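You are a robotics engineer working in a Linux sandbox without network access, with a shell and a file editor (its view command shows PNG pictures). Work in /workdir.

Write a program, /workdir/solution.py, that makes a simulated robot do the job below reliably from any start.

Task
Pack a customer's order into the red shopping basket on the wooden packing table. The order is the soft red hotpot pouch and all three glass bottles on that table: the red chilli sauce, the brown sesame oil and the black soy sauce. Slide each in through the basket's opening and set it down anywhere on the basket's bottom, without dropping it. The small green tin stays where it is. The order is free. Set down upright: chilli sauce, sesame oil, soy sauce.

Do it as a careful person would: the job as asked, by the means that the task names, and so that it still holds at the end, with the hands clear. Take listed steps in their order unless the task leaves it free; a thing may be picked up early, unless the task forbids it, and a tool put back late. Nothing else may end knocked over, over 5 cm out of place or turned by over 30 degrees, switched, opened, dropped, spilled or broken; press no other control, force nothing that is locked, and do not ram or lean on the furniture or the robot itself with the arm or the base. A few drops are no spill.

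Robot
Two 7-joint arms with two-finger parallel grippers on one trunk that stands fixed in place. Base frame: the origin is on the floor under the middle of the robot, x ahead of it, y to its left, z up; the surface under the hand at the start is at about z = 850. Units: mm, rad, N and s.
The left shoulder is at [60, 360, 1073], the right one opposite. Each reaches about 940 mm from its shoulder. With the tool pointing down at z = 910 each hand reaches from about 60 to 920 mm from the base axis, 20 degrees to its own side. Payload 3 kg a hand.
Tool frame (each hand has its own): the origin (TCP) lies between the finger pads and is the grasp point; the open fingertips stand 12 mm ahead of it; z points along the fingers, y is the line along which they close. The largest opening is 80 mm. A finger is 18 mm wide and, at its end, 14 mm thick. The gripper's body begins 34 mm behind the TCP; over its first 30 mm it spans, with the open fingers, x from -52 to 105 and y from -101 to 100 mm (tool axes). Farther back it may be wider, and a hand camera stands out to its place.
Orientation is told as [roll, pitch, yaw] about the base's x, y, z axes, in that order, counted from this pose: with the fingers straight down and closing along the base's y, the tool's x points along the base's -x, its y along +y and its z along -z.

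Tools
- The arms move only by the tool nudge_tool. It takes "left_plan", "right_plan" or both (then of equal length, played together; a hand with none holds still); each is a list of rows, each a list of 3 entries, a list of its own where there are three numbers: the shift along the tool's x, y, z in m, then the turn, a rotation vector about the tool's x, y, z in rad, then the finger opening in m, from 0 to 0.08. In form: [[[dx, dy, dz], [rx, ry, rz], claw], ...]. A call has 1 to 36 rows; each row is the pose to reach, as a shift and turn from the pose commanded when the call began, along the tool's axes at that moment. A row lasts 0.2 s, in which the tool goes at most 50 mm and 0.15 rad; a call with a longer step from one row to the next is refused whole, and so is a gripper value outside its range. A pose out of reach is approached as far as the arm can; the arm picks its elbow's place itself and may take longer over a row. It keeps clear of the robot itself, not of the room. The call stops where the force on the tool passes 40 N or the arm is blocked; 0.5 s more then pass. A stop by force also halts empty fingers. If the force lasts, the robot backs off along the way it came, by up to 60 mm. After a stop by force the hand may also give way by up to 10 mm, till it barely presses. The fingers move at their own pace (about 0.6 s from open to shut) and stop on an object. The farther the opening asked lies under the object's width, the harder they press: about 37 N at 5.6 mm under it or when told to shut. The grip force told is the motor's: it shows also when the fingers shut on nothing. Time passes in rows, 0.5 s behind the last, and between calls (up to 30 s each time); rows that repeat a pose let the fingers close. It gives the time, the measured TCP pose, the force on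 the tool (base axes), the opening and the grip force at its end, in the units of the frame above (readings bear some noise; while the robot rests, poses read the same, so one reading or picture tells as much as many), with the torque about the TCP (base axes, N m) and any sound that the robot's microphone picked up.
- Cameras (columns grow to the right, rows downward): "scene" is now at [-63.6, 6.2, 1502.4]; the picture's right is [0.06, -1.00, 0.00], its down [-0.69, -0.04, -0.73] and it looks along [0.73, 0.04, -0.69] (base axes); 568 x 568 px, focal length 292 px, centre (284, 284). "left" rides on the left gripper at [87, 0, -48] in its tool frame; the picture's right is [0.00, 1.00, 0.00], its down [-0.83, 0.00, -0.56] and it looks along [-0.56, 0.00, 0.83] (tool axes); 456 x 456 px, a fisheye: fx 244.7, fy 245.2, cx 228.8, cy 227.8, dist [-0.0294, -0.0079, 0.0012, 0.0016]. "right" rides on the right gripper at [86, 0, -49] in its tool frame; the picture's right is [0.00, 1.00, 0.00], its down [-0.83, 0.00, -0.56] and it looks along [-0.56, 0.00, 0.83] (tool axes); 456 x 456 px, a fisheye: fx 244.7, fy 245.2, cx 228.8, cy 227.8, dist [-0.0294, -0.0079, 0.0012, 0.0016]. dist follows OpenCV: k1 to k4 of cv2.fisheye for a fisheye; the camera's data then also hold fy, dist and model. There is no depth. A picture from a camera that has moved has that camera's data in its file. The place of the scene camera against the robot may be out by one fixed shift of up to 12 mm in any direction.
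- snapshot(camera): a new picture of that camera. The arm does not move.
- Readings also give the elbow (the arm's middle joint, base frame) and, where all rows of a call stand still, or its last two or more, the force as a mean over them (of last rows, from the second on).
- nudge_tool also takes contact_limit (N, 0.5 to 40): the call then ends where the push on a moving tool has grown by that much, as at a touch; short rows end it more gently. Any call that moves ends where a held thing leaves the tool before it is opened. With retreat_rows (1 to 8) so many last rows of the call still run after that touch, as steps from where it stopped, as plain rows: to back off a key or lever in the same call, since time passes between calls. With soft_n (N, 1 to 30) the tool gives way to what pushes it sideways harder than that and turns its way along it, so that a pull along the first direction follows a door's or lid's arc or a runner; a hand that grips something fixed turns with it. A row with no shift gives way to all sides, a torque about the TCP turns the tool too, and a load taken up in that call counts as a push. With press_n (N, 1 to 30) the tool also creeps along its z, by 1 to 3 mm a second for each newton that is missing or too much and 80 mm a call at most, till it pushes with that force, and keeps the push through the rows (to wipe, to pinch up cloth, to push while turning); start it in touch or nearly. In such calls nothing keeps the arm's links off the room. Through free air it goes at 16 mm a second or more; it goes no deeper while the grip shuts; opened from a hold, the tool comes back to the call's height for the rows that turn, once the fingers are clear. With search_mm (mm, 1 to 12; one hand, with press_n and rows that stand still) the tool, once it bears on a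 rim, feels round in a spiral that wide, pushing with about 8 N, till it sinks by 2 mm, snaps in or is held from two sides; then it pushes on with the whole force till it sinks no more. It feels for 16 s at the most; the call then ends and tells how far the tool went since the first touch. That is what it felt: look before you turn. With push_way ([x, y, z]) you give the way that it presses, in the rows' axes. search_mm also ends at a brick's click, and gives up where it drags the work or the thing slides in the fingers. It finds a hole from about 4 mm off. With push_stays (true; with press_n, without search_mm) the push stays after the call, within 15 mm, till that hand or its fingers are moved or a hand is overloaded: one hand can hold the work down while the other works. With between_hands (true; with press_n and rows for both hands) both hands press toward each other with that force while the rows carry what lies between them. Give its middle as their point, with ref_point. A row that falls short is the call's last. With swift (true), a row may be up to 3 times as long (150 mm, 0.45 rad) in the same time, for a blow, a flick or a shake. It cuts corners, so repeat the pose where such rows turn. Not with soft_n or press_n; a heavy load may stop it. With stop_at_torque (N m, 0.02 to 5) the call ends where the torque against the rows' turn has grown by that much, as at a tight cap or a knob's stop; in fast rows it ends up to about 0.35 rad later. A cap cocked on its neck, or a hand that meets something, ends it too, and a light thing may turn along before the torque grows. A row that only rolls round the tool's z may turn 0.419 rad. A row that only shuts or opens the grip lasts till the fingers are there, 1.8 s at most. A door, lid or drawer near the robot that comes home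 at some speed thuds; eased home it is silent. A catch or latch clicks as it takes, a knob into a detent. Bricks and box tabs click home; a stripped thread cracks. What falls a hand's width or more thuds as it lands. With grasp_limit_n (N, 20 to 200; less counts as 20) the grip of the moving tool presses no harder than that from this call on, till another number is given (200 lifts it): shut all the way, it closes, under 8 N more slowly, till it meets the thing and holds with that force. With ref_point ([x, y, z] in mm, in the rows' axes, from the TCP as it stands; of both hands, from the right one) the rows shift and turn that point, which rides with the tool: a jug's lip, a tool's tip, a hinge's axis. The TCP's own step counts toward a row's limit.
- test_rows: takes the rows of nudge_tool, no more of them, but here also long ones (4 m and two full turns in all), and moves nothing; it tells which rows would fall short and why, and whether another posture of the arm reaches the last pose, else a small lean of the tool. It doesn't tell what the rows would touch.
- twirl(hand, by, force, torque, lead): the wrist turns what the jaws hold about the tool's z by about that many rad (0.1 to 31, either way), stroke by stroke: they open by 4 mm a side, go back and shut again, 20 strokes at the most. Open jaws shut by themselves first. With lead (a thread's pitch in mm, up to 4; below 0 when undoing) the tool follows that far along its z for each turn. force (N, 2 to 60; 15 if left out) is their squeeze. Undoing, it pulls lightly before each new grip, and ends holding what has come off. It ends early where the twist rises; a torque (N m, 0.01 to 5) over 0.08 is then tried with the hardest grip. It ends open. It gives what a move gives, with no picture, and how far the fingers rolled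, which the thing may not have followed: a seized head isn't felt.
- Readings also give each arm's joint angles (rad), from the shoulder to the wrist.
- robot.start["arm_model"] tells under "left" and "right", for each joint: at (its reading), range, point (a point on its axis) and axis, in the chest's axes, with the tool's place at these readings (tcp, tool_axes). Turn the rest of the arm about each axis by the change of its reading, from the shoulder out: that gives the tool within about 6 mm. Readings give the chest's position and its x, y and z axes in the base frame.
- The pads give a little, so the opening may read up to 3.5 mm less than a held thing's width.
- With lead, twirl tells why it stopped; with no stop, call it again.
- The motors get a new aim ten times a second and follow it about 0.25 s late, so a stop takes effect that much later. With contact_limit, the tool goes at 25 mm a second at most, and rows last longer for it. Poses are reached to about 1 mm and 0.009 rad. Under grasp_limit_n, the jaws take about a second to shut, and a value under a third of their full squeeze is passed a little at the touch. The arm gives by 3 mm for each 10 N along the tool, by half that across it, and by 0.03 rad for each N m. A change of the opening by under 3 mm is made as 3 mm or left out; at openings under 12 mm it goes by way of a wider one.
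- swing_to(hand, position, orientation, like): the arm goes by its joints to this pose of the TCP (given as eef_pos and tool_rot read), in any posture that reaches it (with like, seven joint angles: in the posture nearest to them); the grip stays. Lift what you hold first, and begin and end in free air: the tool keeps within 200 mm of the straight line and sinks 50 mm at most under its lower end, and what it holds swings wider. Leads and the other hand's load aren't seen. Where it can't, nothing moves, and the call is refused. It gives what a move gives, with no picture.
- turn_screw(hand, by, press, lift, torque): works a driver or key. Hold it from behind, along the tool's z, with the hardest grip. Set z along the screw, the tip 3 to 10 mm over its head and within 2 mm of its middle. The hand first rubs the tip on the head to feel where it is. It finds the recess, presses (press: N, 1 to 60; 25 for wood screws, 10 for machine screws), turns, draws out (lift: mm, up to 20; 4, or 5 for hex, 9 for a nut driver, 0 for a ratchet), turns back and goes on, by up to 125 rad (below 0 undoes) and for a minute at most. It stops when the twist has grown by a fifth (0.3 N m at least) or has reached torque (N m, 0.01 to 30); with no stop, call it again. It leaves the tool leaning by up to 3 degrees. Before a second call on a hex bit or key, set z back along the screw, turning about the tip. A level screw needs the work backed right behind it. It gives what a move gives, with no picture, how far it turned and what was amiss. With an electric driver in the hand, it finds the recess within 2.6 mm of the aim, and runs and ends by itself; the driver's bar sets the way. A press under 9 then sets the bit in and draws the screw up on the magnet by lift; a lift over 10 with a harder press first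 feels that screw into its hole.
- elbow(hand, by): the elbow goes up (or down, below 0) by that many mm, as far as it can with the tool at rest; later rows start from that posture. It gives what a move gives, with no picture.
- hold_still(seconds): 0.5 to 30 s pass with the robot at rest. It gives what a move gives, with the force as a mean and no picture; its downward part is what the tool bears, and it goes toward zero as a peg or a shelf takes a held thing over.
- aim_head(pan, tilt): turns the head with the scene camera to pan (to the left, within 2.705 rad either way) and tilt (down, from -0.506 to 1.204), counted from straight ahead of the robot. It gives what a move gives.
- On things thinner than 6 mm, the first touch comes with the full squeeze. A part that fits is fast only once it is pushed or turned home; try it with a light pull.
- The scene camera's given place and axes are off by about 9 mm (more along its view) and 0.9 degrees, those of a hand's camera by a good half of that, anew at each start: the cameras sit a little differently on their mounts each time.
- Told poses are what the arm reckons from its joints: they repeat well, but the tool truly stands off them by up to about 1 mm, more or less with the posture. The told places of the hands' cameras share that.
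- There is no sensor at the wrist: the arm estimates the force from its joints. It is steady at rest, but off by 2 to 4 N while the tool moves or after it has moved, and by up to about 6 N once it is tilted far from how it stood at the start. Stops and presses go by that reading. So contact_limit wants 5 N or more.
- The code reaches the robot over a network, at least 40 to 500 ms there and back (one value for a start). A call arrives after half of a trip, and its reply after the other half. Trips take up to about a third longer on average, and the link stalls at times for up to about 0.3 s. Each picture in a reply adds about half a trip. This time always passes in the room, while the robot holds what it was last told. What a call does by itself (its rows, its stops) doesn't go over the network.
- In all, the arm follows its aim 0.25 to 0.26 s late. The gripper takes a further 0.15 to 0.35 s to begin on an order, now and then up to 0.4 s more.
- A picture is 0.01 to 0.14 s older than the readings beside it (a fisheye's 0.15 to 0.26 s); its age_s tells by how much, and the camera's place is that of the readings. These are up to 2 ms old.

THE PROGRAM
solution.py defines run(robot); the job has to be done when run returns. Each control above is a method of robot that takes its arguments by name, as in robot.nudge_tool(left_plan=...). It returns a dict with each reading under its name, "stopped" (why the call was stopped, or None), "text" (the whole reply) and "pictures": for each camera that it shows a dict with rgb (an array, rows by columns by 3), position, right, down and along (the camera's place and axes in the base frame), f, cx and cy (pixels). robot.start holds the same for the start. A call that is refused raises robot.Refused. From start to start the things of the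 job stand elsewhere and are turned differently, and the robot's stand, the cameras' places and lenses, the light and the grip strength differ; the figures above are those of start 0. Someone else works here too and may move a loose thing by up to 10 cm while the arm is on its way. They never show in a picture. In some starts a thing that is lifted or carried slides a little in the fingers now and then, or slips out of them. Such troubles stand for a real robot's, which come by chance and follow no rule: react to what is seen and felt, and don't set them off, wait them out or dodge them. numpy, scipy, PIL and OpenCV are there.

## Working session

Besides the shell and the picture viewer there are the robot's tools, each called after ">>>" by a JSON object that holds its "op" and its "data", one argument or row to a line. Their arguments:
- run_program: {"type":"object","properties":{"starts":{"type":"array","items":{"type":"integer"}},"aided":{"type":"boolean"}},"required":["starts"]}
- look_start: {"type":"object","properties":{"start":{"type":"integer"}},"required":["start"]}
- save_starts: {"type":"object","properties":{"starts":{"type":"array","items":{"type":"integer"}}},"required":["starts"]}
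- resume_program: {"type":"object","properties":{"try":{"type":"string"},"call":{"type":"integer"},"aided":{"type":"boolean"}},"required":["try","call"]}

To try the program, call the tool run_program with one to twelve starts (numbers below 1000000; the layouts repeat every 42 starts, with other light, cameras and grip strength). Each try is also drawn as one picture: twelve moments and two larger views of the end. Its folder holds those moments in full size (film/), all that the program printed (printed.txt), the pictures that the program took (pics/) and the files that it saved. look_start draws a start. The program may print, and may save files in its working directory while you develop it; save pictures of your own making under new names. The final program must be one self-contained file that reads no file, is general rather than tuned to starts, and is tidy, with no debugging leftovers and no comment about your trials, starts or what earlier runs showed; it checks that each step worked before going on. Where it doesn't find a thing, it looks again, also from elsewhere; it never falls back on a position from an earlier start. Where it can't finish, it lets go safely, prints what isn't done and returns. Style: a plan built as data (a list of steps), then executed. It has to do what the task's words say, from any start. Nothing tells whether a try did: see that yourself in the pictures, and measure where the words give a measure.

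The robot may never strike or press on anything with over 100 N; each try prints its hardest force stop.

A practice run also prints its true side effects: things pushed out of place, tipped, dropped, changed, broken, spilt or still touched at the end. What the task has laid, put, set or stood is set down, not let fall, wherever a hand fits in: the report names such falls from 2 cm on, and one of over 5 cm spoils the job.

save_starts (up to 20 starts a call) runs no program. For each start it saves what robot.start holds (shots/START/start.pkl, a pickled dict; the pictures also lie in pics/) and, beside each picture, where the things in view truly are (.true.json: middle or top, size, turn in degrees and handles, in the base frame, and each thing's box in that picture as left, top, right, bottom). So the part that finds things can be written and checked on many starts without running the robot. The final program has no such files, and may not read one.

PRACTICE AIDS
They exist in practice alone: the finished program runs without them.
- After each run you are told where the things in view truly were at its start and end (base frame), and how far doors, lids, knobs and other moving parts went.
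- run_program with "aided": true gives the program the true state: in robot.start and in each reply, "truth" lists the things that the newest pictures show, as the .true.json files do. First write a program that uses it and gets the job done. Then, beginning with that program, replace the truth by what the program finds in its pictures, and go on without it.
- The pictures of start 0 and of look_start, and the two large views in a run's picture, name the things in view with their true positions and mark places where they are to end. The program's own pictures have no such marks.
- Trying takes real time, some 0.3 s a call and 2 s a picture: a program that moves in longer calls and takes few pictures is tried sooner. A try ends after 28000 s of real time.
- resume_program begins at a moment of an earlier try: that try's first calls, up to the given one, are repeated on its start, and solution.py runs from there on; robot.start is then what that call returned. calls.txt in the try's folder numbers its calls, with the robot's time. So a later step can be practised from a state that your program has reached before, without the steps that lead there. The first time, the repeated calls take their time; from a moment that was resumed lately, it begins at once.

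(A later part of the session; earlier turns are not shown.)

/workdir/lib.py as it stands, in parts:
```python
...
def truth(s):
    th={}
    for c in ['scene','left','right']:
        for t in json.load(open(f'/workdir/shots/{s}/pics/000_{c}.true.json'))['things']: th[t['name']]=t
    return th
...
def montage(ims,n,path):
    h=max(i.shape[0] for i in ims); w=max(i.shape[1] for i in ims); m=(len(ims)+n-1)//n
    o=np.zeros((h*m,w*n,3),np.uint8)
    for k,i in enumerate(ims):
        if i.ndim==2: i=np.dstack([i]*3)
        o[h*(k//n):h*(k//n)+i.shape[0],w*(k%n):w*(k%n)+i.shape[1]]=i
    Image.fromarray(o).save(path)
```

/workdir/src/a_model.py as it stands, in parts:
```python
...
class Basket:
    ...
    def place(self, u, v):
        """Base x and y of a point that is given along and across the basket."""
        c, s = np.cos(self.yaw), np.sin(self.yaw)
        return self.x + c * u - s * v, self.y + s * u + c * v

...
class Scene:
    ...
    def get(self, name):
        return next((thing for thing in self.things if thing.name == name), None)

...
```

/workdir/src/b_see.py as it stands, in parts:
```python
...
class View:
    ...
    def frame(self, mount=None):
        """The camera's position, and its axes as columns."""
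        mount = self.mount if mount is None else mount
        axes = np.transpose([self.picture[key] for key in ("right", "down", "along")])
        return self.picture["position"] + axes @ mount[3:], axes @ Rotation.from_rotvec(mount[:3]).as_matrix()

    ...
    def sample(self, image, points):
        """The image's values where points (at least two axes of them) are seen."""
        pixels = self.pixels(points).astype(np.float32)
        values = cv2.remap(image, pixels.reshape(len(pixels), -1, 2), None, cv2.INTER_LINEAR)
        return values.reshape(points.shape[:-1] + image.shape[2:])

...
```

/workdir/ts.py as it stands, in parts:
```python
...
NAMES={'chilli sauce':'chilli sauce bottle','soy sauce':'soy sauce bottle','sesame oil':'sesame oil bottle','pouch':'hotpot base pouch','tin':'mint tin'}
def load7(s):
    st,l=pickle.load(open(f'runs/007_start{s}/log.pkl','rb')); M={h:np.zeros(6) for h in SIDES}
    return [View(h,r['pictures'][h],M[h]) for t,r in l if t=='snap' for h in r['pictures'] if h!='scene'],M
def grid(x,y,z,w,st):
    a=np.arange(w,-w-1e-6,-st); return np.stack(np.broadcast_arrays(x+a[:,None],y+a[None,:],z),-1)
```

```bash
cd /workdir && cat src/b_see.py && cat src/c_plan.py
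```

```text
# ------------------------------------------------------------------ the hand cameras

class View:
    """A picture of a hand camera. Its mount (turn and shift, in its own axes) corrects its told place."""

    def __init__(self, hand, picture, mount):
        self.hand, self.picture, self.mount = hand, picture, mount
        self.rgb = np.ascontiguousarray(picture["rgb"])
        self.focal = np.array([picture["f"], picture["fy"]])
        self.centre = np.array([picture["cx"], picture["cy"]])

    def frame(self, mount=None):
        """The camera's position, and its axes as columns."""
        mount = self.mount if mount is None else mount
        axes = np.transpose([self.picture[key] for key in ("right", "down", "along")])
        return self.picture["position"] + axes @ mount[3:], axes @ Rotation.from_rotvec(mount[:3]).as_matrix()

    def stretch(self, angle):
        return 1 + angle ** 2 * np.polyval(np.flip(self.picture["dist"]), angle ** 2)

    def pixels(self, points):
        position, axes = self.frame()
        local = (points - position) @ axes
        aside = np.hypot(local[..., 0], local[..., 1]) + 1e-9
        angle = np.minimum(np.arctan2(aside, local[..., 2]), 1.5)
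        return self.centre + self.focal * local[..., :2] * (angle * self.stretch(angle) / aside)[..., None]

    def bearings(self, pixels):
        """The directions of pixels in the camera's own axes."""
        flat = (pixels - self.centre) / self.focal
        radius = angle = np.linalg.norm(flat, axis=-1, keepdims=True) + 1e-9
        for _ in range(5):
            angle = radius / self.stretch(angle)
        return np.concatenate([flat * np.sin(angle) / radius, np.cos(angle)], axis=-1)

    def on_level(self, pixels, z):
        position, axes = self.frame()
        rays = self.bearings(pixels) @ axes.T
        return position + rays * (z - position[2]) / rays[..., 2:]

    def sample(self, image, points):
        """The image's values where points (at least two axes of them) are seen."""
        pixels = self.pixels(points).astype(np.float32)
        values = cv2.remap(image, pixels.reshape(len(pixels), -1, 2), None, cv2.INTER_LINEAR)
        return values.reshape(points.shape[:-1] + image.shape[2:])

    @property
    def free(self):
        """The pixels that show the room and not the hand or the lens's border."""
        rows, columns = np.indices(self.rgb.shape[:2])
        aside, down = np.abs(columns - self.centre[0]), rows - self.centre[1]
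        body = down > 162 - 0.0011 * aside ** 2
        fingers = (down > 45) & (aside > 72) & (aside < 95 + 0.95 * down)
        return (~body & ~fingers & (np.hypot(aside, down) < 245)).astype(np.uint8)


def features(view):
    """Bearings and descriptors of marks in the picture, as they look from straight above."""
    position, _ = view.frame()
    points = np.stack(np.meshgrid(np.arange(-520, 520, 2.0), np.arange(520, -520, -2.0), [-520.0]), -1)[:, :, 0]
    points = points + position + (120, 0, 0)
    grey = cv2.createCLAHE(2.0, (6, 6)).apply(view.sample(view.rgb[..., 1].copy(), points))
    mask = cv2.erode(view.sample(view.free, points), np.ones((9, 9)))
    marks, descriptors = cv2.SIFT_create(1500, contrastThreshold=0.015, enable_precise_upscale=True
                                         ).detectAndCompute(grey, mask)
    spots = np.array([mark.pt for mark in marks])
    places = points[0, 0] + np.c_[2 * spots[:, 0], -2 * spots[:, 1], np.zeros(len(spots))]
    return view.bearings(view.pixels(places)), descriptors


def calibrate(views):
    """Correct the hand cameras' mounts so that rays to the same mark meet."""
    marks, pairs = [features(view) for view in views], []
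    for i, j in itertools.combinations(range(len(views)), 2):
        matches = [(a.queryIdx, a.trainIdx) for a, b in cv2.BFMatcher().knnMatch(marks[i][1], marks[j][1], 2)
                   if a.distance < 0.75 * b.distance]
        if matches:
            first, second = np.transpose(matches)
            pairs.append((i, j, marks[i][0][first], marks[j][0][second]))

    def misses(values):
        mounts = dict(zip(SIDES, values.reshape(2, 6) * MOUNT_SPREAD))
        frames, angles = [view.frame(mounts[view.hand]) for view in views], []
        for i, j, first, second in pairs:
            base, first, second = frames[j][0] - frames[i][0], first @ frames[i][1].T, second @ frames[j][1].T
            across = np.cross(base, first), np.cross(base, second)
            angles.append(np.sum(across[0] * second, axis=1) / np.linalg.norm(np.hstack(across), axis=1))
        return np.concatenate(angles)

    values = np.zeros(12)
    for gate in (0.04, 0.012, 0.005, 0.004):
        kept = np.abs(misses(values)) < gate
        values = least_squares(lambda v: np.r_[misses(v)[kept] * 3 / gate, 0.5 * v], values, loss="soft_l1").x
    for view in views:
        view.mount[:] = dict(zip(SIDES, values.reshape(2, 6) * MOUNT_SPREAD))[view.hand]
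    return int(kept.sum())


MOUNT_SPREAD = np.array([0.007, 0.007, 0.007, 3.5, 3.5, 3.5])


# ------------------------------------------------------------------ planning

MARGINS = (11.0, 7.0, 3.0)  # room asked of a plan: the first that can be had
LEANS = np.radians([28, 38, 48, 56, 18])
HEADINGS = np.radians([0, 12, -12, 24, -24, 36, -36, 50, -50])
HOVER = 16.0                # a thing is lifted this far before it moves sideways
BOTTLE_SLOTS = [(u, v) for u in (-118, -40, 40, 118) for v in (-54, 54)]
POUCH_SLOTS = ([(u, 0, np.pi / 2) for u in (-110, 110)] + [(u, v, 0) for u in (-70, 70) for v in (-45, 45)]
               + [(s * 88, 0, a * np.pi / 4) for s in (-1, 1) for a in (-1, 1)])


@dataclass(frozen=True)
class Trip:
    """One step of the plan: a hand takes a thing and sets it down as goal."""
    hand: str
    thing: Thing
    goal: Thing
    grip: np.ndarray        # the pose that grips the thing
    release: np.ndarray     # the pose that sets it down
    approach: np.ndarray    # vias from home to the pose over the thing
    carry: np.ndarray       # vias from the lifted thing to just over its goal
    retreat: np.ndarray     # vias from the pose over the set-down thing back home


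def lifted(pose):
    return pose + (0, 0, HOVER, 0, 0)


def backed_off(pose):
    """The pose from which the open hand looks at a thing, clear of its top."""
    shift = np.zeros_like(pose)
    shift[..., 0], shift[..., 1], shift[..., 2] = -25 * np.cos(pose[..., 3]), -25 * np.sin(pose[..., 3]), 48
    return pose + shift


def grip_pose(thing, heading, lean):
    return np.array([thing.x, thing.y, thing.foot + thing.kind.grip_height, heading, lean])


def ways_up(arm, scene, pose):
    """Batches of paths from a pose out from under the shelf to carrying height, the simplest first."""
    def way(setback, aside, first, rise, relax):
        top = pose + (-max(pose[0] - scene.shelf + setback, 0), aside, 0, 0, 0)
        top[3] += relax * (arm.bearing(*top[:2]) - top[3])
        start, knee = pose + (0, 0, first, 0, 0), top + (0, 0, max(first, rise), 0, 0)
        top[2] = CARRY_Z
        return pose, start, knee, top

    profiles = ((0, 60), (0, 0), (0, 130), (70, 70))
    for options in (((85, 130), (0,), profiles[:2], (0,)),
                    ((50, 65, 85, 130, 200), (0, 35, -35), profiles, (0,)),
                    ((65, 100, 180), (0, 80, -80, 160, -160), profiles, (0, 0.8))):
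        paths = [way(setback, aside, *profile, relax)
                 for setback, aside, profile, relax in itertools.product(*options)]
        yield np.unique(np.array(paths), axis=0)


def best_path(arm, scene, joints, batches, load, enough):
    """The roomiest path of the first batch that holds one with enough margin, or None."""
    for paths in batches:
        margins, _ = arm.trace(scene, joints, paths, load)
        length = np.linalg.norm(np.diff(paths[..., :3], axis=1), axis=2).sum(axis=1)
        best = np.argmax(np.minimum(margins, 25) - 0.01 * length - 100 * (margins < enough))
        if margins[best] >= enough:
            return paths[best]
    return None


def crossings(first, last):
    """Paths between two poses at carrying height: straight, or bowed away from the shelf."""
    def bowed(back):
        return [first, 0.75 * first + 0.25 * last - back, 0.25 * first + 0.75 * last - back, last]
    return [np.array([bowed(np.array([back, 0, 0, 0, 0])) for back in (0, 30, 70, 120)])]


class Planner:
    """Searches for a list of trips that keeps a given margin all the way."""

    def __init__(self, arms, enough, budget=1500):
        self.arms, self.enough, self.budget = arms, enough, budget

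    def stances(self, arm, scene, things, lean):
        """Yield the ways in which an arm can stand at one of the things with its fingers round it.

        Each is (thing, pose, way up with the thing, way up without it). The scene lacks the thing.
        """
        options = []
        for thing in things:
            bearing = arm.bearing(thing.x, thing.y)
            if thing.name != "pouch":
                headings = bearing + HEADINGS
            else:
                aligned = bearing + half_turn(thing.yaw - bearing)
                twists = (0, 0.25, 0.5, 0.75, 0.95) if thing is self.source else (0,)
                headings = [aligned - twist * np.sign(aligned - bearing) for twist in twists]
                headings += [aligned - np.sign(aligned - bearing) * (np.pi - twist) for twist in twists]
                headings = [heading for heading in headings if abs(heading - bearing) < 1.1]
            options += [(thing, grip_pose(thing, heading, lean)) for heading in headings]
        if not options:
            return
        poses = np.array([pose for _, pose in options])
        joints, kind = arm.posture(poses), things[0].kind
        margins = np.minimum(arm.margin(scene, joints, poses),
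                             arm.margin(scene, joints, poses, kind) + 4)
        for ends in (lifted(poses), backed_off(poses)):
            margins = np.minimum(margins, arm.margin(scene, arm.advance(joints, ends), ends))
        failures = {}
        for (thing, pose), posture, margin in zip(options, joints, margins):
            if margin < self.enough or failures.get(thing, 0) >= 3 or self.budget <= 0:
                continue
            self.budget -= 1
            ways = []
            for end, load, around in ((lifted(pose), kind, scene), (backed_off(pose), None, scene.having(thing))):
                start = arm.advance(posture[None], end[None])
                ways.append(best_path(arm, around, start, ways_up(arm, scene, end), load, self.enough))
                if ways[-1] is None:
                    failures[thing] = failures.get(thing, 0) + 1
                    break
            else:
                yield thing, pose, *ways

    def join(self, arm, scene, pick, place):
        """The trip that links two stances, if the arm keeps its margin through the whole of it."""
        (thing, grip, way_out, way_in), (goal, release, way_down, way_off) = pick, place
        rest, joints, legs = scene.without(thing.name), arm.home_joints, []
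        for before, after, around, load in ((home(arm.hand)[None], way_in[::-1], scene, None),
                                            (way_out, way_down[::-1], rest, thing.kind),
                                            (way_off, home(arm.hand)[None], scene.having(goal), None)):
            if legs:
                joints = arm.follow(joints, subdivide(np.array([[legs[-1][-1], before[0]]]), 25, 0.12))[0, -1]
            paths = np.array([np.vstack([before[:-1], middle, after[1:]])
                              for middle in crossings(before[-1], after[0])[0]])
            path = best_path(arm, around, joints, [paths], load, self.enough - 2)
            if path is None:
                return None
            legs.append(path)
            joints = arm.trace(around, joints, path[None], load)[1][0]
        return Trip(arm.hand, thing, goal, grip, release, *legs)

    def trips(self, scene, thing, goals, hands):
        """Yield trips that bring the thing to one of the goals, at most one for each goal."""
        self.source, rest = thing, scene.without(thing.name)
        picks = {}
        for goal in goals:
            trip = None
            for hand, lean in itertools.product(hands, LEANS):
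                arm = self.arms[hand]
                if (hand, lean) not in picks:
                    self.source = thing
                    picks[hand, lean] = next(self.stances(arm, rest, [thing], lean), None)
                if picks[hand, lean] is None:
                    continue
                for place in itertools.islice(self.stances(arm, rest, [goal], lean), 2):
                    trip = self.join(arm, scene, picks[hand, lean], place)
                    if trip:
                        break
                if trip:
                    yield trip
                    break
            if not any(picks.values()):
                return

    def plan(self, scene, staged=()):
        """The trips that pack all that is still on the table, or None."""
        waiting = sorted((thing for thing in scene.things if thing.name in ORDER and not thing.packed),
                         key=lambda thing: (thing.name not in staged, thing.name == "pouch", thing.x))
        if not waiting:
            return []
        for thing in waiting:
            slots = free_slots(scene, thing.name)
            for trip in itertools.islice(self.trips(scene, thing, slots, ("right", "left")), 2):
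                rest = self.plan(scene.having(trip.goal), staged)
                if rest is not None:
                    return [trip] + rest
            if thing.name in staged:
                continue
            for trip in itertools.islice(self.trips(scene, thing, staging_spots(scene, thing), ("left", "right")), 1):
                rest = self.plan(scene.having(trip.goal), staged + (thing.name,))
                if rest is not None:
                    return [trip] + rest
        return None


def fits(scene, thing, room):
    """Whether the thing could stand there with that much room to the others."""
    body = body_spheres(thing.kind)
    c, s = np.cos(thing.yaw), np.sin(thing.yaw)
    centres = (body[:, :3] @ np.array([[c, s, 0], [-s, c, 0], [0, 0, 1]])
               + (thing.x, thing.y, thing.foot + thing.kind.grip_height))
    return scene.without(thing.name).clearance(centres, body[:, 3]).min() >= room


def slots_for(scene, name):
    basket = scene.basket
    if name == "pouch":
        slots = [Thing(name, *basket.place(u, v), basket.yaw + turn, True) for u, v, turn in POUCH_SLOTS]
    else:
        slots = [Thing(name, *basket.place(u, v), 0.0, True) for u, v in BOTTLE_SLOTS]
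    return [slot for slot in slots if fits(scene, slot, 7)]


def free_slots(scene, name):
    """Places in the basket for a thing that leave room for the rest, the best first."""
    def leaves_room(after):
        waiting = [thing.name for thing in after.things if thing.name in ORDER and not thing.packed]
        if "pouch" in waiting:
            return any(leaves_room(after.having(slot)) for slot in slots_for(after, "pouch"))
        return not waiting or len(slots_for(after, "soy sauce")) >= len(waiting)

    slots = [slot for slot in slots_for(scene, name) if leaves_room(scene.having(slot))]
    return sorted(slots, key=lambda slot: max(slot.x - scene.shelf - 20, 0) - 0.3 * slot.x - 0.2 * slot.y)


def staging_spots(scene, thing):
    """Places on the table, in front of the shelf, where both arms can take a thing."""
    spots = []
    for x, y in itertools.product(scene.shelf - np.arange(110, 280, 40), np.arange(-120, 330, 40)):
        spot = Thing(thing.name, x, y, 0.0)
        if scene.basket.outside(np.array([x, y, 0]), RIM_HALF) > 0 and fits(scene, spot, 45):
            spots.append(spot)
    return sorted(spots, key=lambda spot: abs(spot.y - 40) + 0.5 * abs(spot.x - 580))[:8]


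def make_plan(arms, scene):
    for enough in MARGINS:
        plan = Planner(arms, enough).plan(scene)
        if plan is not None:
            return plan
    return None
```

```bash
cd /workdir && cat lib.py base.py tp.py ts.py t3.py dbg.py; cat solution.py | tail -50
```

```text
import json,pickle,glob,numpy as np,cv2
from PIL import Image
def truth(s):
    th={}
    for c in ['scene','left','right']:
        for t in json.load(open(f'/workdir/shots/{s}/pics/000_{c}.true.json'))['things']: th[t['name']]=t
    return th
def start(s): return pickle.load(open(f'/workdir/shots/{s}/start.pkl','rb'))
def loadpic(png):
    d=json.load(open(png[:-4]+'.json'))
    for k in ('position','right','down','along','dist'):
        if k in d: d[k]=np.array(d[k],float)
    d['rgb']=np.array(Image.open(png).convert('RGB'))
    return d
def proj(p,X):
    R=np.array([p['right'],p['down'],p['along']]); c=(np.asarray(X,float)-p['position'])@R.T
    if p.get('model')=='fisheye':
        r=np.hypot(c[...,0],c[...,1])+1e-9; t=np.arctan2(r,c[...,2]); k=p['dist']
        td=t*(1+k[0]*t**2+k[1]*t**4+k[2]*t**6+k[3]*t**8)
        return np.stack([p['cx']+p['f']*td*c[...,0]/r,p['cy']+p['fy']*td*c[...,1]/r],-1)
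    return np.stack([p['cx']+p['f']*c[...,0]/c[...,2],p['cy']+p['f']*c[...,1]/c[...,2]],-1)
def ray(p,uv):
    uv=np.asarray(uv,float)
    x=(uv[...,0]-p['cx'])/p['f']; y=(uv[...,1]-p['cy'])/p.get('fy',p['f'])
    R=np.array([p['right'],p['down'],p['along']])
    if p.get('model')=='fisheye':
        td=np.hypot(x,y)+1e-12; t=td.copy(); k=p['dist']
        for _ in range(8): t=td/(1+k[0]*t**2+k[1]*t**4+k[2]*t**6+k[3]*t**8)
        d=np.stack([np.sin(t)*x/td,np.sin(t)*y/td,np.cos(t)],-1)
    else:
        d=np.stack([x,y,np.ones_like(x)],-1); d/=np.linalg.norm(d,axis=-1,keepdims=True)
    return d@R
def onplane(p,uv,ax,val):
    d=ray(p,uv); t=(val-p['position'][ax])/d[...,ax]
    return p['position']+d*t[...,None]
def sample(p,X):
    uv=proj(p,X).astype(np.float32)
    return cv2.remap(p['rgb'],uv[...,0],uv[...,1],cv2.INTER_CUBIC)
def montage(ims,n,path):
    h=max(i.shape[0] for i in ims); w=max(i.shape[1] for i in ims); m=(len(ims)+n-1)//n
    o=np.zeros((h*m,w*n,3),np.uint8)
    for k,i in enumerate(ims):
        if i.ndim==2: i=np.dstack([i]*3)
        o[h*(k//n):h*(k//n)+i.shape[0],w*(k%n):w*(k%n)+i.shape[1]]=i
    Image.fromarray(o).save(path)
import numpy as np, pickle
from scipy.spatial.transform import Rotation as Rot
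DOWN=np.diag([-1.,1,-1])
def att(a,t):
    return np.array([[np.cos(t)*np.cos(a),np.sin(a),np.sin(t)*np.cos(a)],[np.cos(t)*np.sin(a),-np.cos(a),np.sin(t)*np.sin(a)],[np.sin(t),0,-np.cos(t)]])
class Bot:
    def __init__(s,robot):
        s.r=robot; s.last=dict(robot.start); s.log=[]
        s.cmd={h:(np.array(s.last[h+'_eef_pos']),s.rot(h)) for h in('left','right')}
        s.claw={'left':.08,'right':.08}
    def rot(s,h): return Rot.from_euler('xyz',s.last[h+'_tool_rot']).as_matrix()@DOWN
    def pos(s,h): return np.array(s.last[h+'_eef_pos'])
    def note(s,r,tag=''):
        s.last.update(r); s.log.append((tag,r)); return r
    def rows(s,h,poses,step=45,turn=.14,claw=None):
        p0,R0=s.cmd[h]; rows=[]; p,R=p0,R0
        for q,Q in poses:
            q=np.array(q,float); rv=Rot.from_matrix(R.T@Q).as_rotvec()
            n=max(1,int(np.ceil(max(np.linalg.norm(q-p)/step,np.linalg.norm(rv)/turn))))
            for i in range(1,n+1):
                rows.append((p+(q-p)*i/n,R@Rot.from_rotvec(rv*i/n).as_matrix()))
            p,R=q,Q
        return rows
    def plan(s,h,rows):
        p0,R0=s.cmd[h]
        return [[(R0.T@(p-p0)/1000).tolist(),Rot.from_matrix(R0.T@R).as_rotvec().tolist(),s.claw[h]] for p,R in rows]
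    def go(s,h,poses,claw=None,step=45,turn=.14,**kw):
        if claw is not None: s.claw[h]=claw
        rows=s.rows(h,poses,step,turn)
        while rows:
            part,rows=rows[:36],rows[36:]
            r=s.note(s.r.nudge_tool(**{h+'_plan':s.plan(h,part)},**kw),h)
            s.cmd[h]=part[-1]
            err=np.linalg.norm(s.pos(h)-part[-1][0])
            out(h,'->',part[-1][0].round(),'at',s.pos(h),'rot err %.3f'%Rot.from_matrix(s.rot(h).T@part[-1][1]).magnitude(),'q',r[h+'_joint angles'],'F',r[h+'_force'],'gap',r[h+'_finger_gap'],r['stopped'],list(r.get('pictures',{})),r['clock'])
            if r['stopped'] or err>8:
                s.cmd[h]=(s.pos(h),s.rot(h)); out([l for l in r["text"].split("\n") if "short" in l]); break
        return r
    def save(s): pickle.dump((s.r.start,s.log),open('log.pkl','wb'))
def out(*a): print(*a,file=open('out.txt','a'))
import sys,time,os
os.environ['OMP_NUM_THREADS']=os.environ['OPENBLAS_NUM_THREADS']='1'
from lib import truth,start,pickle
exec(open('src/a_model.py').read()+open('src/c_plan.py').read())
NAMES={'chilli sauce':'chilli sauce bottle','soy sauce':'soy sauce bottle','sesame oil':'sesame oil bottle','pouch':'hotpot base pouch','tin':'mint tin'}
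NEAR={2,3,8,10,13,14,15,16,17,18,19,22,23,24}
def scene_of(s):
    th=truth(s); b=th.get('shopping basket',{'centre':[690,0],'yaw':0})
    return Scene(985. if s in NEAR else 1035.,Basket(*b['centre'][:2],np.radians(b['yaw'])),tuple(Thing(n,*th[t]['centre'][:2],np.radians(th[t]['yaw'])) for n,t in NAMES.items()))
st=start(0)
arms={h:Arm(h,st['arm_model'][h],np.array(st['chest position'])) for h in SIDES}
def show(plan): return ' | '.join('%s %s%s l%.0f h%.0f>%.0f (%.0f,%.0f)'%(t.hand[0].upper(),t.thing.name[:3],'' if t.goal.packed else '*',np.degrees(t.grip[4]),np.degrees(t.grip[3]),np.degrees(t.release[3]),t.goal.x,t.goal.y) for t in plan)
if __name__=='__main__':
  for s in map(int,sys.argv[1:]):
    sc=scene_of(s); t=time.time()
    for e in MARGINS:
        P=Planner(arms,e,400); plan=P.plan(sc)
        if plan is not None: break
    print(s,'m',e,'%.0fs'%(time.time()-t),400-P.budget,plan and show(plan),flush=True)
import sys,time,os
os.environ['OMP_NUM_THREADS']=os.environ['OPENBLAS_NUM_THREADS']='1'
from lib import truth,start,pickle,montage,glob,Image
exec(open('src/a_model.py').read()+open('src/b_see.py').read())
np.set_printoptions(precision=2,suppress=True,linewidth=170)
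NAMES={'chilli sauce':'chilli sauce bottle','soy sauce':'soy sauce bottle','sesame oil':'sesame oil bottle','pouch':'hotpot base pouch','tin':'mint tin'}
def load7(s):
    st,l=pickle.load(open(f'runs/007_start{s}/log.pkl','rb')); M={h:np.zeros(6) for h in SIDES}
    return [View(h,r['pictures'][h],M[h]) for t,r in l if t=='snap' for h in r['pictures'] if h!='scene'],M
def grid(x,y,z,w,st):
    a=np.arange(w,-w-1e-6,-st); return np.stack(np.broadcast_arrays(x+a[:,None],y+a[None,:],z),-1)
from ts import *
rows=[];cal={}
for s in (0,4,9,14,25,26,29):
    V,M=load7(s); t=time.time(); n=calibrate(V); cal[s]=M
    print(s,n,'%.1fs'%(time.time()-t),*[np.r_[np.degrees(M[h][:3]),M[h][3:]] for h in SIDES])
    c=truth(s)['chilli sauce bottle']['centre']; ims=[]
    for v in V:
        im=v.sample(v.rgb,grid(c[0],c[1],1100.,30,.5)).copy(); cv2.circle(im,(60,60),32,(0,255,255),1); ims.append(im)
    rows+=ims
montage(rows,14,'v/a.png'); pickle.dump(cal,open('cal7.pkl','wb'))
from tp import *
np.set_printoptions(precision=2,suppress=True,linewidth=170)
def why(arm,scene,q,pose,load=None):
    out={}
    class S:
        def clearance(s,c,r):
            s.c,s.r=c[0],r; return scene.clearance(c,r)
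    sp=S(); m=arm.margin(sp,q[None],pose[None],load)[0]
    d={t.name[:3]:t.distance(sp.c)-sp.r for t in scene.things}; d['bas']=scene.basket.distance(sp.c)-sp.r
    d['shelf']=corner(scene.shelf-sp.c[:,0],SHELF_Z-sp.c[:,2])-sp.r; d['wall']=scene.back-sp.c[:,0]-sp.r
    d['other']=arm.side*sp.c[:,1]-sp.r+OTHER_SIDE
    return '%.0f '%m+' '.join('%s:%.0f#%d'%(k,v.min(),v.argmin()) for k,v in d.items() if v.min()<14)+' q'+str(q)
if __name__=='__main__':
    print(arms['left'].home_joints)
    sc=scene_of(int(sys.argv[1]))
    for t in sc.things[:4]:
        for h in SIDES:
            a=arms[h]
            for lean in LEANS[:3]:
                b=a.bearing(t.x,t.y) if t.name!='pouch' else half_turn(t.yaw)
                p=grip_pose(t,b,lean); q=a.posture(p[None])[0]
                P=Planner(arms,7); P.source=t
                r=next(P.stances(a,sc.without(t.name),[t],lean),None)
                print(t.name[:3],h[0],round(np.degrees(lean)),why(a,sc.without(t.name),q,p,t.kind),r is not None)
    for n in('sesame oil','pouch'):
      for t in slots_for(sc,n):
        o=[]
        for h in SIDES:
            for lean in LEANS:
                P=Planner(arms,7); P.source=None
                r=next(P.stances(arms[h],sc.without(t.name),[t],lean),None); o.append('+' if r else '.' if P.budget<1500 else '_')
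            o.append(' ')
        print(n,t.xy.round(),round(np.degrees(half_turn(t.yaw))),''.join(o))
        s.cmd={h:(np.array(s.last[h+'_eef_pos']),s.rot(h)) for h in('left','right')}
        s.claw={'left':.08,'right':.08}
    def rot(s,h): return Rot.from_euler('xyz',s.last[h+'_tool_rot']).as_matrix()@DOWN
    def pos(s,h): return np.array(s.last[h+'_eef_pos'])
    def note(s,r,tag=''):
        s.last.update(r); s.log.append((tag,r)); return r
    def rows(s,h,poses,step=45,turn=.14,claw=None):
        p0,R0=s.cmd[h]; rows=[]; p,R=p0,R0
        for q,Q in poses:
            q=np.array(q,float); rv=Rot.from_matrix(R.T@Q).as_rotvec()
            n=max(1,int(np.ceil(max(np.linalg.norm(q-p)/step,np.linalg.norm(rv)/turn))))
            for i in range(1,n+1):
                rows.append((p+(q-p)*i/n,R@Rot.from_rotvec(rv*i/n).as_matrix()))
            p,R=q,Q
        return rows
    def plan(s,h,rows):
        p0,R0=s.cmd[h]
        return [[(R0.T@(p-p0)/1000).tolist(),Rot.from_matrix(R0.T@R).as_rotvec().tolist(),s.claw[h]] for p,R in rows]
    def go(s,h,poses,claw=None,step=45,turn=.14,**kw):
        if claw is not None: s.claw[h]=claw
        rows=s.rows(h,poses,step,turn)
        while rows:
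            part,rows=rows[:36],rows[36:]
            r=s.note(s.r.nudge_tool(**{h+'_plan':s.plan(h,part)},**kw),h)
            s.cmd[h]=part[-1]
            err=np.linalg.norm(s.pos(h)-part[-1][0])
            out(h,'->',part[-1][0].round(),'at',s.pos(h),'rot err %.3f'%Rot.from_matrix(s.rot(h).T@part[-1][1]).magnitude(),'q',r[h+'_joint angles'],'F',r[h+'_force'],'gap',r[h+'_finger_gap'],r['stopped'],list(r.get('pictures',{})),r['clock'])
            if r['stopped'] or err>8:
                s.cmd[h]=(s.pos(h),s.rot(h)); out([l for l in r["text"].split("\n") if "short" in l]); break
        return r
    def save(s): pickle.dump((s.r.start,s.log),open('log.pkl','wb'))
def out(*a): print(*a,file=open('out.txt','a'))
def run(robot):
    b=Bot(robot); rad=np.radians
    def snap(c): b.note(robot.snapshot(camera=c),'snap')
    for h,sg in(('left',1),('right',-1)):
        p=b.pos(h)
        b.go(h,[([p[0]-10,p[1],1270],DOWN),([480,sg*330,1330],DOWN)])
    for h,sg in(('right',-1),('left',1)):
        snap(h)
        b.go(h,[([520,sg*330,1340],att(sg*np.pi/2,0))]); snap(h)
        R=att(sg*.3,rad(30))
        b.note(robot.swing_to(hand=h,position=[500,sg*500,1368],orientation=Rot.from_matrix(R@DOWN.T).as_euler('xyz').tolist(),like=[-0.27,-0.54,-0.03,2.02,-0.02,1.14,-3.13]))
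        b.cmd[h]=(np.array([500,sg*500,1368.]),R); snap(h)
    snap('scene')
    for h,sg in(('right',-1),('left',1)):
        for x,y,z,a,t in((610,460,1280,15,52),(590,260,1368,30,32),(610,130,1270,-15,52),(570,-40,1368,-38,35)):
            b.go(h,[([x,sg*y,z],att(sg*rad(a),rad(t)))]); snap(h)
        b.go(h,[([500,sg*500,1368],att(sg*.3,rad(30)))])
    b.save()
```

View /workdir/start0/pics/000_scene.png

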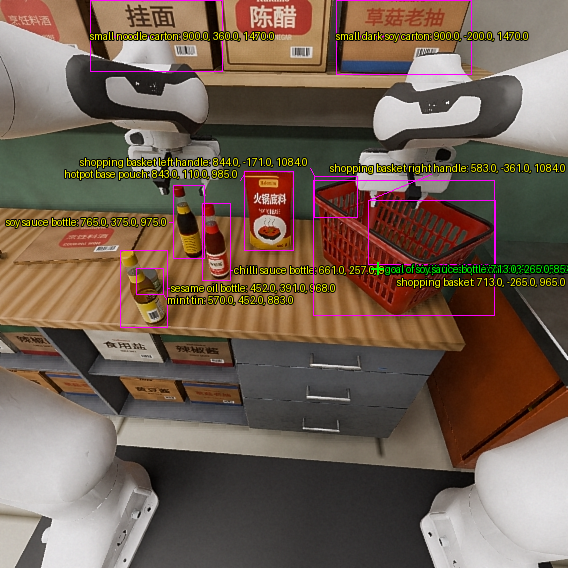

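```bash
cd /workdir && ls runs runs/007_start0 runs/007_start0/* | head -70; cat shots/0/pics/000_scene.true.json | head -c 2500
```

```text
runs/007_start0/calls.txt
runs/007_start0/film.png
runs/007_start0/log.pkl
runs/007_start0/out.txt
runs/007_start0/printed.txt
runs/007_start0/solution.py

runs:
003_start0
004_start0
005_start0
005_start1
006_start0
007_start0
007_start14
007_start25
007_start26
007_start29
007_start4
007_start9

runs/007_start0:
calls.txt
film
film.png
log.pkl
out.txt
pics
printed.txt
solution.py

runs/007_start0/film:
00_0s.png
01_5s.png
02_13s.png
03_22s.png
04_23s.png
05_29s.png
06_29s.png
07_34s.png
08_41s.png
09_46s.png
10_53s.png
11_53s.png

runs/007_start0/pics:
000_left.json
000_left.png
000_right.json
000_right.png
000_scene.json
000_scene.png
003_right.json
003_right.png
006_right.json
006_right.png
009_right.json
009_right.png
010_left.json
010_left.png
012_left.json
012_left.png
015_left.json
015_left.png
016_scene.json
016_scene.png
018_right.json
018_right.png
021_right.json
021_right.png
{"time_s": 0.0, "things": [{"name": "chilli sauce bottle", "centre": [661.0, 257.0, 975.0], "size": [62.0, 59.0, 250.0], "yaw": -90.0, "tilt": 0, "foot_top_z": [850.0, 1100.0], "box": [202, 203, 230, 280]}, {"name": "basket", "top": [713.0, -265.0, 854.0], "size": [332.0, 202.0], "yaw": -144.0}, {"name": "sesame oil bottle", "centre": [452.0, 391.0, 968.0], "size": [56.0, 53.0, 235.0], "yaw": 90.0, "tilt": 0, "foot_top_z": [850.0, 1085.0], "box": [120, 250, 167, 327]}, {"name": "hotpot base pouch", "centre": [843.0, 110.0, 985.0], "size": [155.0, 74.0, 270.0], "yaw": -92.0, "tilt": 0, "foot_top_z": [850.0, 1120.0], "box": [244, 171, 293, 250]}, {"name": "soy sauce bottle", "centre": [765.0, 375.0, 975.0], "size": [64.0, 61.0, 250.0], "yaw": 176.0,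 "tilt": 0, "foot_top_z": [850.0, 1100.0], "box": [173, 185, 204, 258]}, {"name": "shopping basket right handle", "centre": [583.0, -361.0, 1084.0], "handles": [[544.0, -388.0, 1084.0]], "moves": "turns", "axis": [0.59, -0.81, 0.0], "pivot": [681.0, -289.0, 1084.0], "now": 90.0, "shut_open": [90.0, -12.0], "box": [368, 200, 495, 264]}, {"name": "shopping basket", "centre": [713.0, -265.0, 965.0], "size": [430.0, 300.0, 230.0], "yaw": -144.0, "tilt": 0, "foot_top_z": [850.0, 1080.0], "box": [313, 180, 494, 315]}, {"name": "shopping basket left handle", "centre": [844.0, -171.0, 1084.0], "handles": [[882.0, -142.0, 1084.0]], "moves": "turns", "axis": [-0.59, 0.81, 0.0], "pivot": [745.0, -241.0, 1084.0], "now": 90.0, "shut_open": [90.0, -12.0], "box": [314, 176, 357, 217]}, {"name": "mint tin", "centre": [570.0, 452.0, 883.0], "size": [60.0, 57.0, 66.0], "yaw": 0.0, "tilt": 0, "foot_top_z": [850.0, 916.0], "box": [136, 268, 163, 294]}, {"name": "small dark soy carton", "centre": [900.0, -200.0, 1470.0], "size": [250.0, 200.0, 180.0], "yaw": -91.0, "tilt": 0, "foot_top_z": [1380.0, 1560.0], "box": [336, 0, 471, 74]}, {"name": "small noodle carton", "centre": [900.0, 360.0, 1470.0], "size": [250.0, 200.0, 180.0], "yaw": -86.0, "tilt": 0, "foot_top_z": [1380.0, 1560.0], "box": [90, 0, 222, 71]}]}
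```

```bash
cd /workdir && cat > t4.py <<'E'
from ts import *
cal=pickle.load(open('cal7.pkl','rb'))
def L(s):
    V,M=load7(s)
    for h in M: M[h][:]=cal[s][h]
    return V
def bgrid(b,z,st=1.,wu=250,wv=190):
    u,v=np.meshgrid(np.arange(-wu,wu+1e-6,st),np.arange(wv,-wv-1e-6,-st))
    x,y=b.place(u,v); return np.stack([x,y,np.full_like(x,z)],-1)
if __name__=='__main__':
    for s in range(30):
        th=truth(s); b=th.get('shopping basket')
        print(s,b and (b['centre'][:2],b['yaw']),*[(n[:3],[int(c) for c in th[t]['centre'][:2]])+((th[t]['yaw'],) if n=='pouch' else ()) for n,t in NAMES.items()])
    ims=[]
    for s in (26,29):
        V=L(s); t=truth(s)['shopping basket']; b=Basket(*t['centre'][:2],np.radians(t['yaw']))
        d=[np.linalg.norm(v.frame()[0][:2]-(b.x,b.y)) for v in V]
        for k in np.argsort(d)[:3]:
            im=V[k].sample(V[k].rgb,bgrid(b,1080.)).copy()
            cv2.rectangle(im,(250-215,190-150),(250+215,190+150),(0,255,255),1); ims.append(im); print(V[k].frame()[0])
    montage(ims,3,'v/a.png')
E
python3 t4.py
```

```text
0 ([713.0, -265.0], -144.0) ('chi', [661, 257]) ('soy', [765, 375]) ('ses', [452, 391]) ('pou', [843, 110], -92.0) ('tin', [570, 452])
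1 ([688.0, -176.0], -45.0) ('chi', [564, 223]) ('soy', [897, 414]) ('ses', [513, 343]) ('pou', [890, 150], 0.0) ('tin', [710, 450])
2 ([634.0, -303.0], 166.0) ('chi', [512, 71]) ('soy', [708, 386]) ('ses', [607, 460]) ('pou', [675, 221], 2.0) ('tin', [520, 506])
3 ([680.0, -255.0], 64.0) ('chi', [520, 255]) ('soy', [697, 437]) ('ses', [427, 536]) ('pou', [684, 219], -180.0) ('tin', [520, 555])
4 ([679.0, -307.0], -77.0) ('chi', [771, 84]) ('soy', [943, 250]) ('ses', [799, 197]) ('pou', [950, 148], 1.0) ('tin', [719, 450])
5 ([716.0, -242.0], 83.0) ('chi', [570, 128]) ('soy', [623, 232]) ('ses', [490, 361]) ('pou', [783, 187], -179.0) ('tin', [570, 428])
6 ([755.0, -113.0], 113.0) ('chi', [747, 200]) ('soy', [882, 402]) ('ses', [622, 533]) ('pou', [938, 224], 178.0) ('tin', [747, 500])
7 ([727.0, -305.0], 103.0) ('chi', [570, 53]) ('soy', [806, 342]) ('ses', [655, 376]) ('pou', [690, 132], 88.0) ('tin', [570, 353])
8 ([703.0, -258.0], -127.0) ('chi', [572, 112]) ('soy', [715, 325]) ('ses', [412, 177]) ('pou', [737, 200], 0.0) ('tin', [557, 500])
9 ([653.0, -348.0], 6.0) ('chi', [630, -84]) ('soy', [737, 110]) ('ses', [760, 21]) ('pou', [750, -62], 0.0) ('tin', [570, 238])
10 ([619.0, -268.0], -142.0) ('chi', [452, 319]) ('soy', [589, 299]) ('ses', [501, 223]) ('pou', [712, 139], 0.0) ('tin', [454, 450])
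11 ([746.0, -266.0], -7.0) ('chi', [708, 208]) ('soy', [740, 398]) ('ses', [558, 272]) ('pou', [800, 124], 0.0) ('tin', [620, 424])
12 ([709.0, -278.0], 46.0) ('chi', [605, 44]) ('soy', [819, 248]) ('ses', [621, 414]) ('pou', [685, 203], 2.0) ('tin', [533, 400])
13 ([661.0, -237.0], 23.0) ('chi', [520, 95]) ('soy', [612, 289]) ('ses', [433, 103]) ('pou', [783, 196], -89.0) ('tin', [520, 395])
14 ([670.0, -62.0], 77.0) ('chi', [501, 340]) ('soy', [743, 470]) ('ses', [500, 267]) ('pou', [650, 312], -91.0) ('tin', [520, 579])
15 ([583.0, -282.0], -102.0) ('chi', [569, 150]) ('soy', [697, 366]) ('ses', [493, 292]) ('pou', [749, 150], 0.0) ('tin', [569, 450])
16 ([692.0, -307.0], -35.0) ('chi', [577, 15]) ('soy', [605, 409]) ('ses', [655, 296]) ('pou', [700, 21], 0.0) ('tin', [520, 321])
17 ([619.0, -248.0], 52.0) ('chi', [515, 144]) ('soy', [755, 183]) ('ses', [653, 288]) ('pou', [842, 354], 0.0) ('tin', [709, 450])
18 ([655.0, -369.0], -179.0) ('chi', [547, -4]) ('soy', [449, 86]) ('ses', [693, 73]) ('pou', [700, -6], 0.0) ('tin', [520, 294])
19 ([610.0, -264.0], 89.0) ('chi', [543, 150]) ('soy', [698, 354]) ('ses', [581, 237]) ('pou', [723, 150], 0.0) ('tin', [543, 450])
20 None ('chi', [537, 281]) ('soy', [796, 460]) ('ses', [639, 421]) ('pou', [750, 278], 0.0) ('tin', [570, 578])
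21 ([723.0, -192.0], -26.0) ('chi', [533, 297]) ('soy', [675, 491]) ('ses', [459, 536]) ('pou', [750, 229], 0.0) ('tin', [570, 529])
22 ([658.0, -171.0], -110.0) ('chi', [560, 150]) ('soy', [700, 259]) ('ses', [482, 167]) ('pou', [740, 150], 0.0) ('tin', [560, 450])
23 ([656.0, -254.0], -26.0) ('chi', [417, 150]) ('soy', [651, 423]) ('ses', [552, 319]) ('pou', [597, 150], 0.0) ('tin', [417, 450])
24 ([588.0, -254.0], 82.0) ('chi', [499, 203]) ('soy', [556, 574]) ('ses', [485, 337]) ('pou', [633, 200], 0.0) ('tin', [453, 500])
25 ([805.0, -170.0], 90.0) ('chi', [605, -61]) ('soy', [777, 402]) ('ses', [547, 384]) ('pou', [865, 150], 0.0) ('tin', [685, 450])
26 ([690.0, -335.0], 90.0) ('chi', [492, -144]) ('soy', [473, 236]) ('ses', [599, 200]) ('pou', [750, -15], 0.0) ('tin', [570, 285])
27 ([740.0, -133.0], 77.0) ('chi', [618, 165]) ('soy', [816, 438]) ('ses', [904, 313]) ('pou', [853, 192], -1.0) ('tin', [688, 400])
28 ([722.0, -344.0], -104.0) ('chi', [506, 60]) ('soy', [897, 329]) ('ses', [541, 172]) ('pou', [800, 21], 0.0) ('tin', [620, 321])
29 ([699.0, 19.0], -170.0) ('chi', [581, 266]) ('soy', [877, 483]) ('ses', [521, 524]) ('pou', [750, 313], 0.0) ('tin', [570, 613])
[ 632.79 -286.76 1459.79]
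[ 624.8  -464.98 1383.79]
[ 518.44 -421.19 1391.64]
[ 605.41   69.37 1456.49]
[ 618.91  122.85 1375.53]
[ 598.74  -69.42 1465.67]
```

View /workdir/v/a.png

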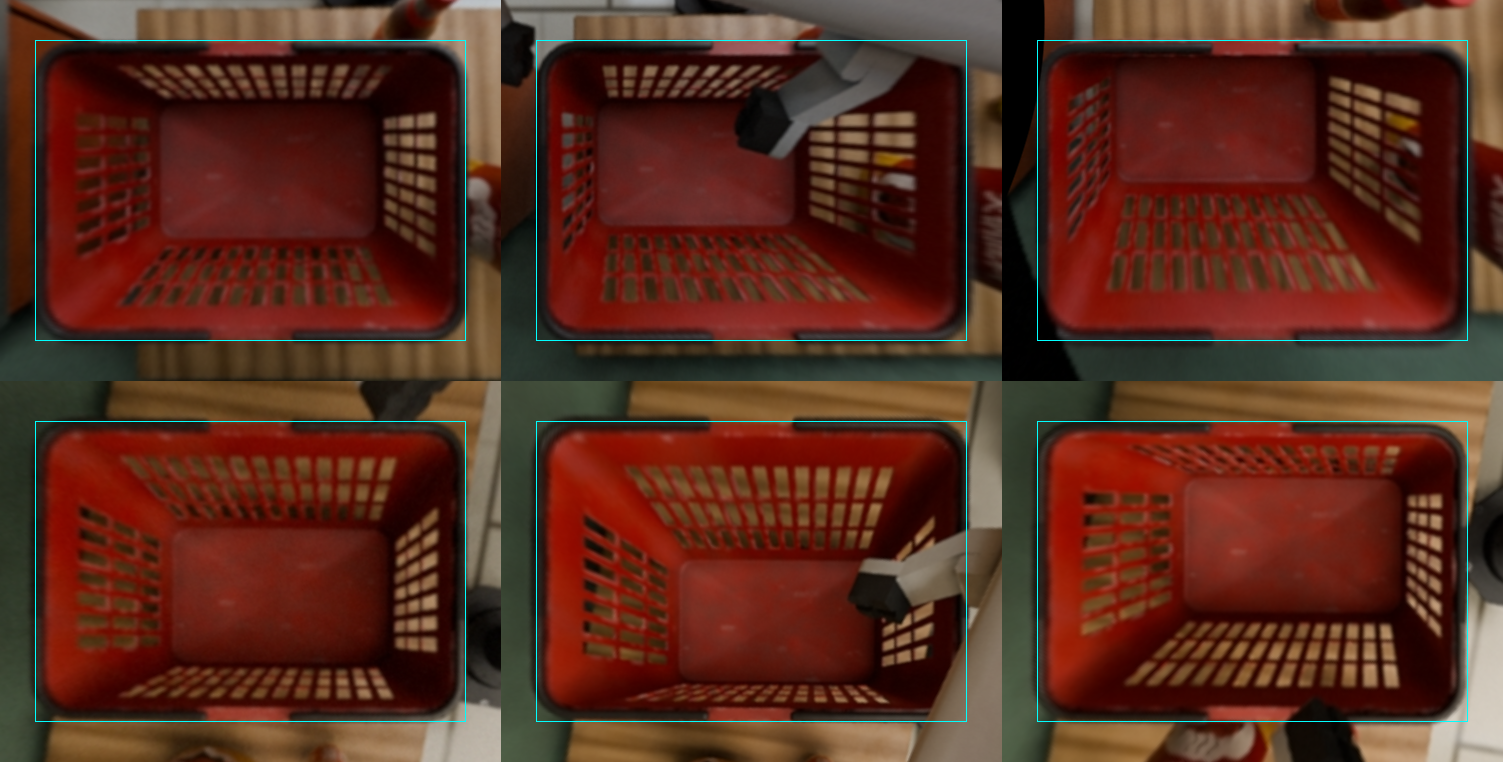

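```bash
cd /workdir && cat > t5.py <<'E'
from t4 import *
ims=[]
for s in (0,14,25):
    V=L(s)
    X=grid(750,100,850.,620,2.5)
    for k in (4,7,10,12):
        v=V[k]; im=v.sample(v.rgb,X).copy()*v.sample(v.free,X)[...,None]
        for x in (420,985,1035): 
            r=int((750+620-x)/2.5); im[r,::4]=(0,255,255)
        ims.append(im[60:420]); 
for v in V: print(v.hand,v.frame()[0])
montage(ims,4,'v/a.png')
E
python3 t5.py
```

```text
right [ 395.94 -333.21 1376.29]
right [ 522.71 -414.15 1385.8 ]
right [ 548.09 -511.56 1450.43]
left [ 391.32  333.15 1384.08]
left [ 523.45  418.29 1394.17]
left [ 548.16  511.54 1459.47]
right [ 625.46 -460.6  1375.16]
right [ 631.7 -280.7 1451.7]
right [ 623.98 -123.32 1365.15]
right [ 601.31   67.56 1454.39]
left [ 623.16  459.89 1383.39]
left [ 631.44  280.35 1461.24]
left [ 619.94  123.45 1372.75]
left [ 600.15  -68.12 1463.31]
```

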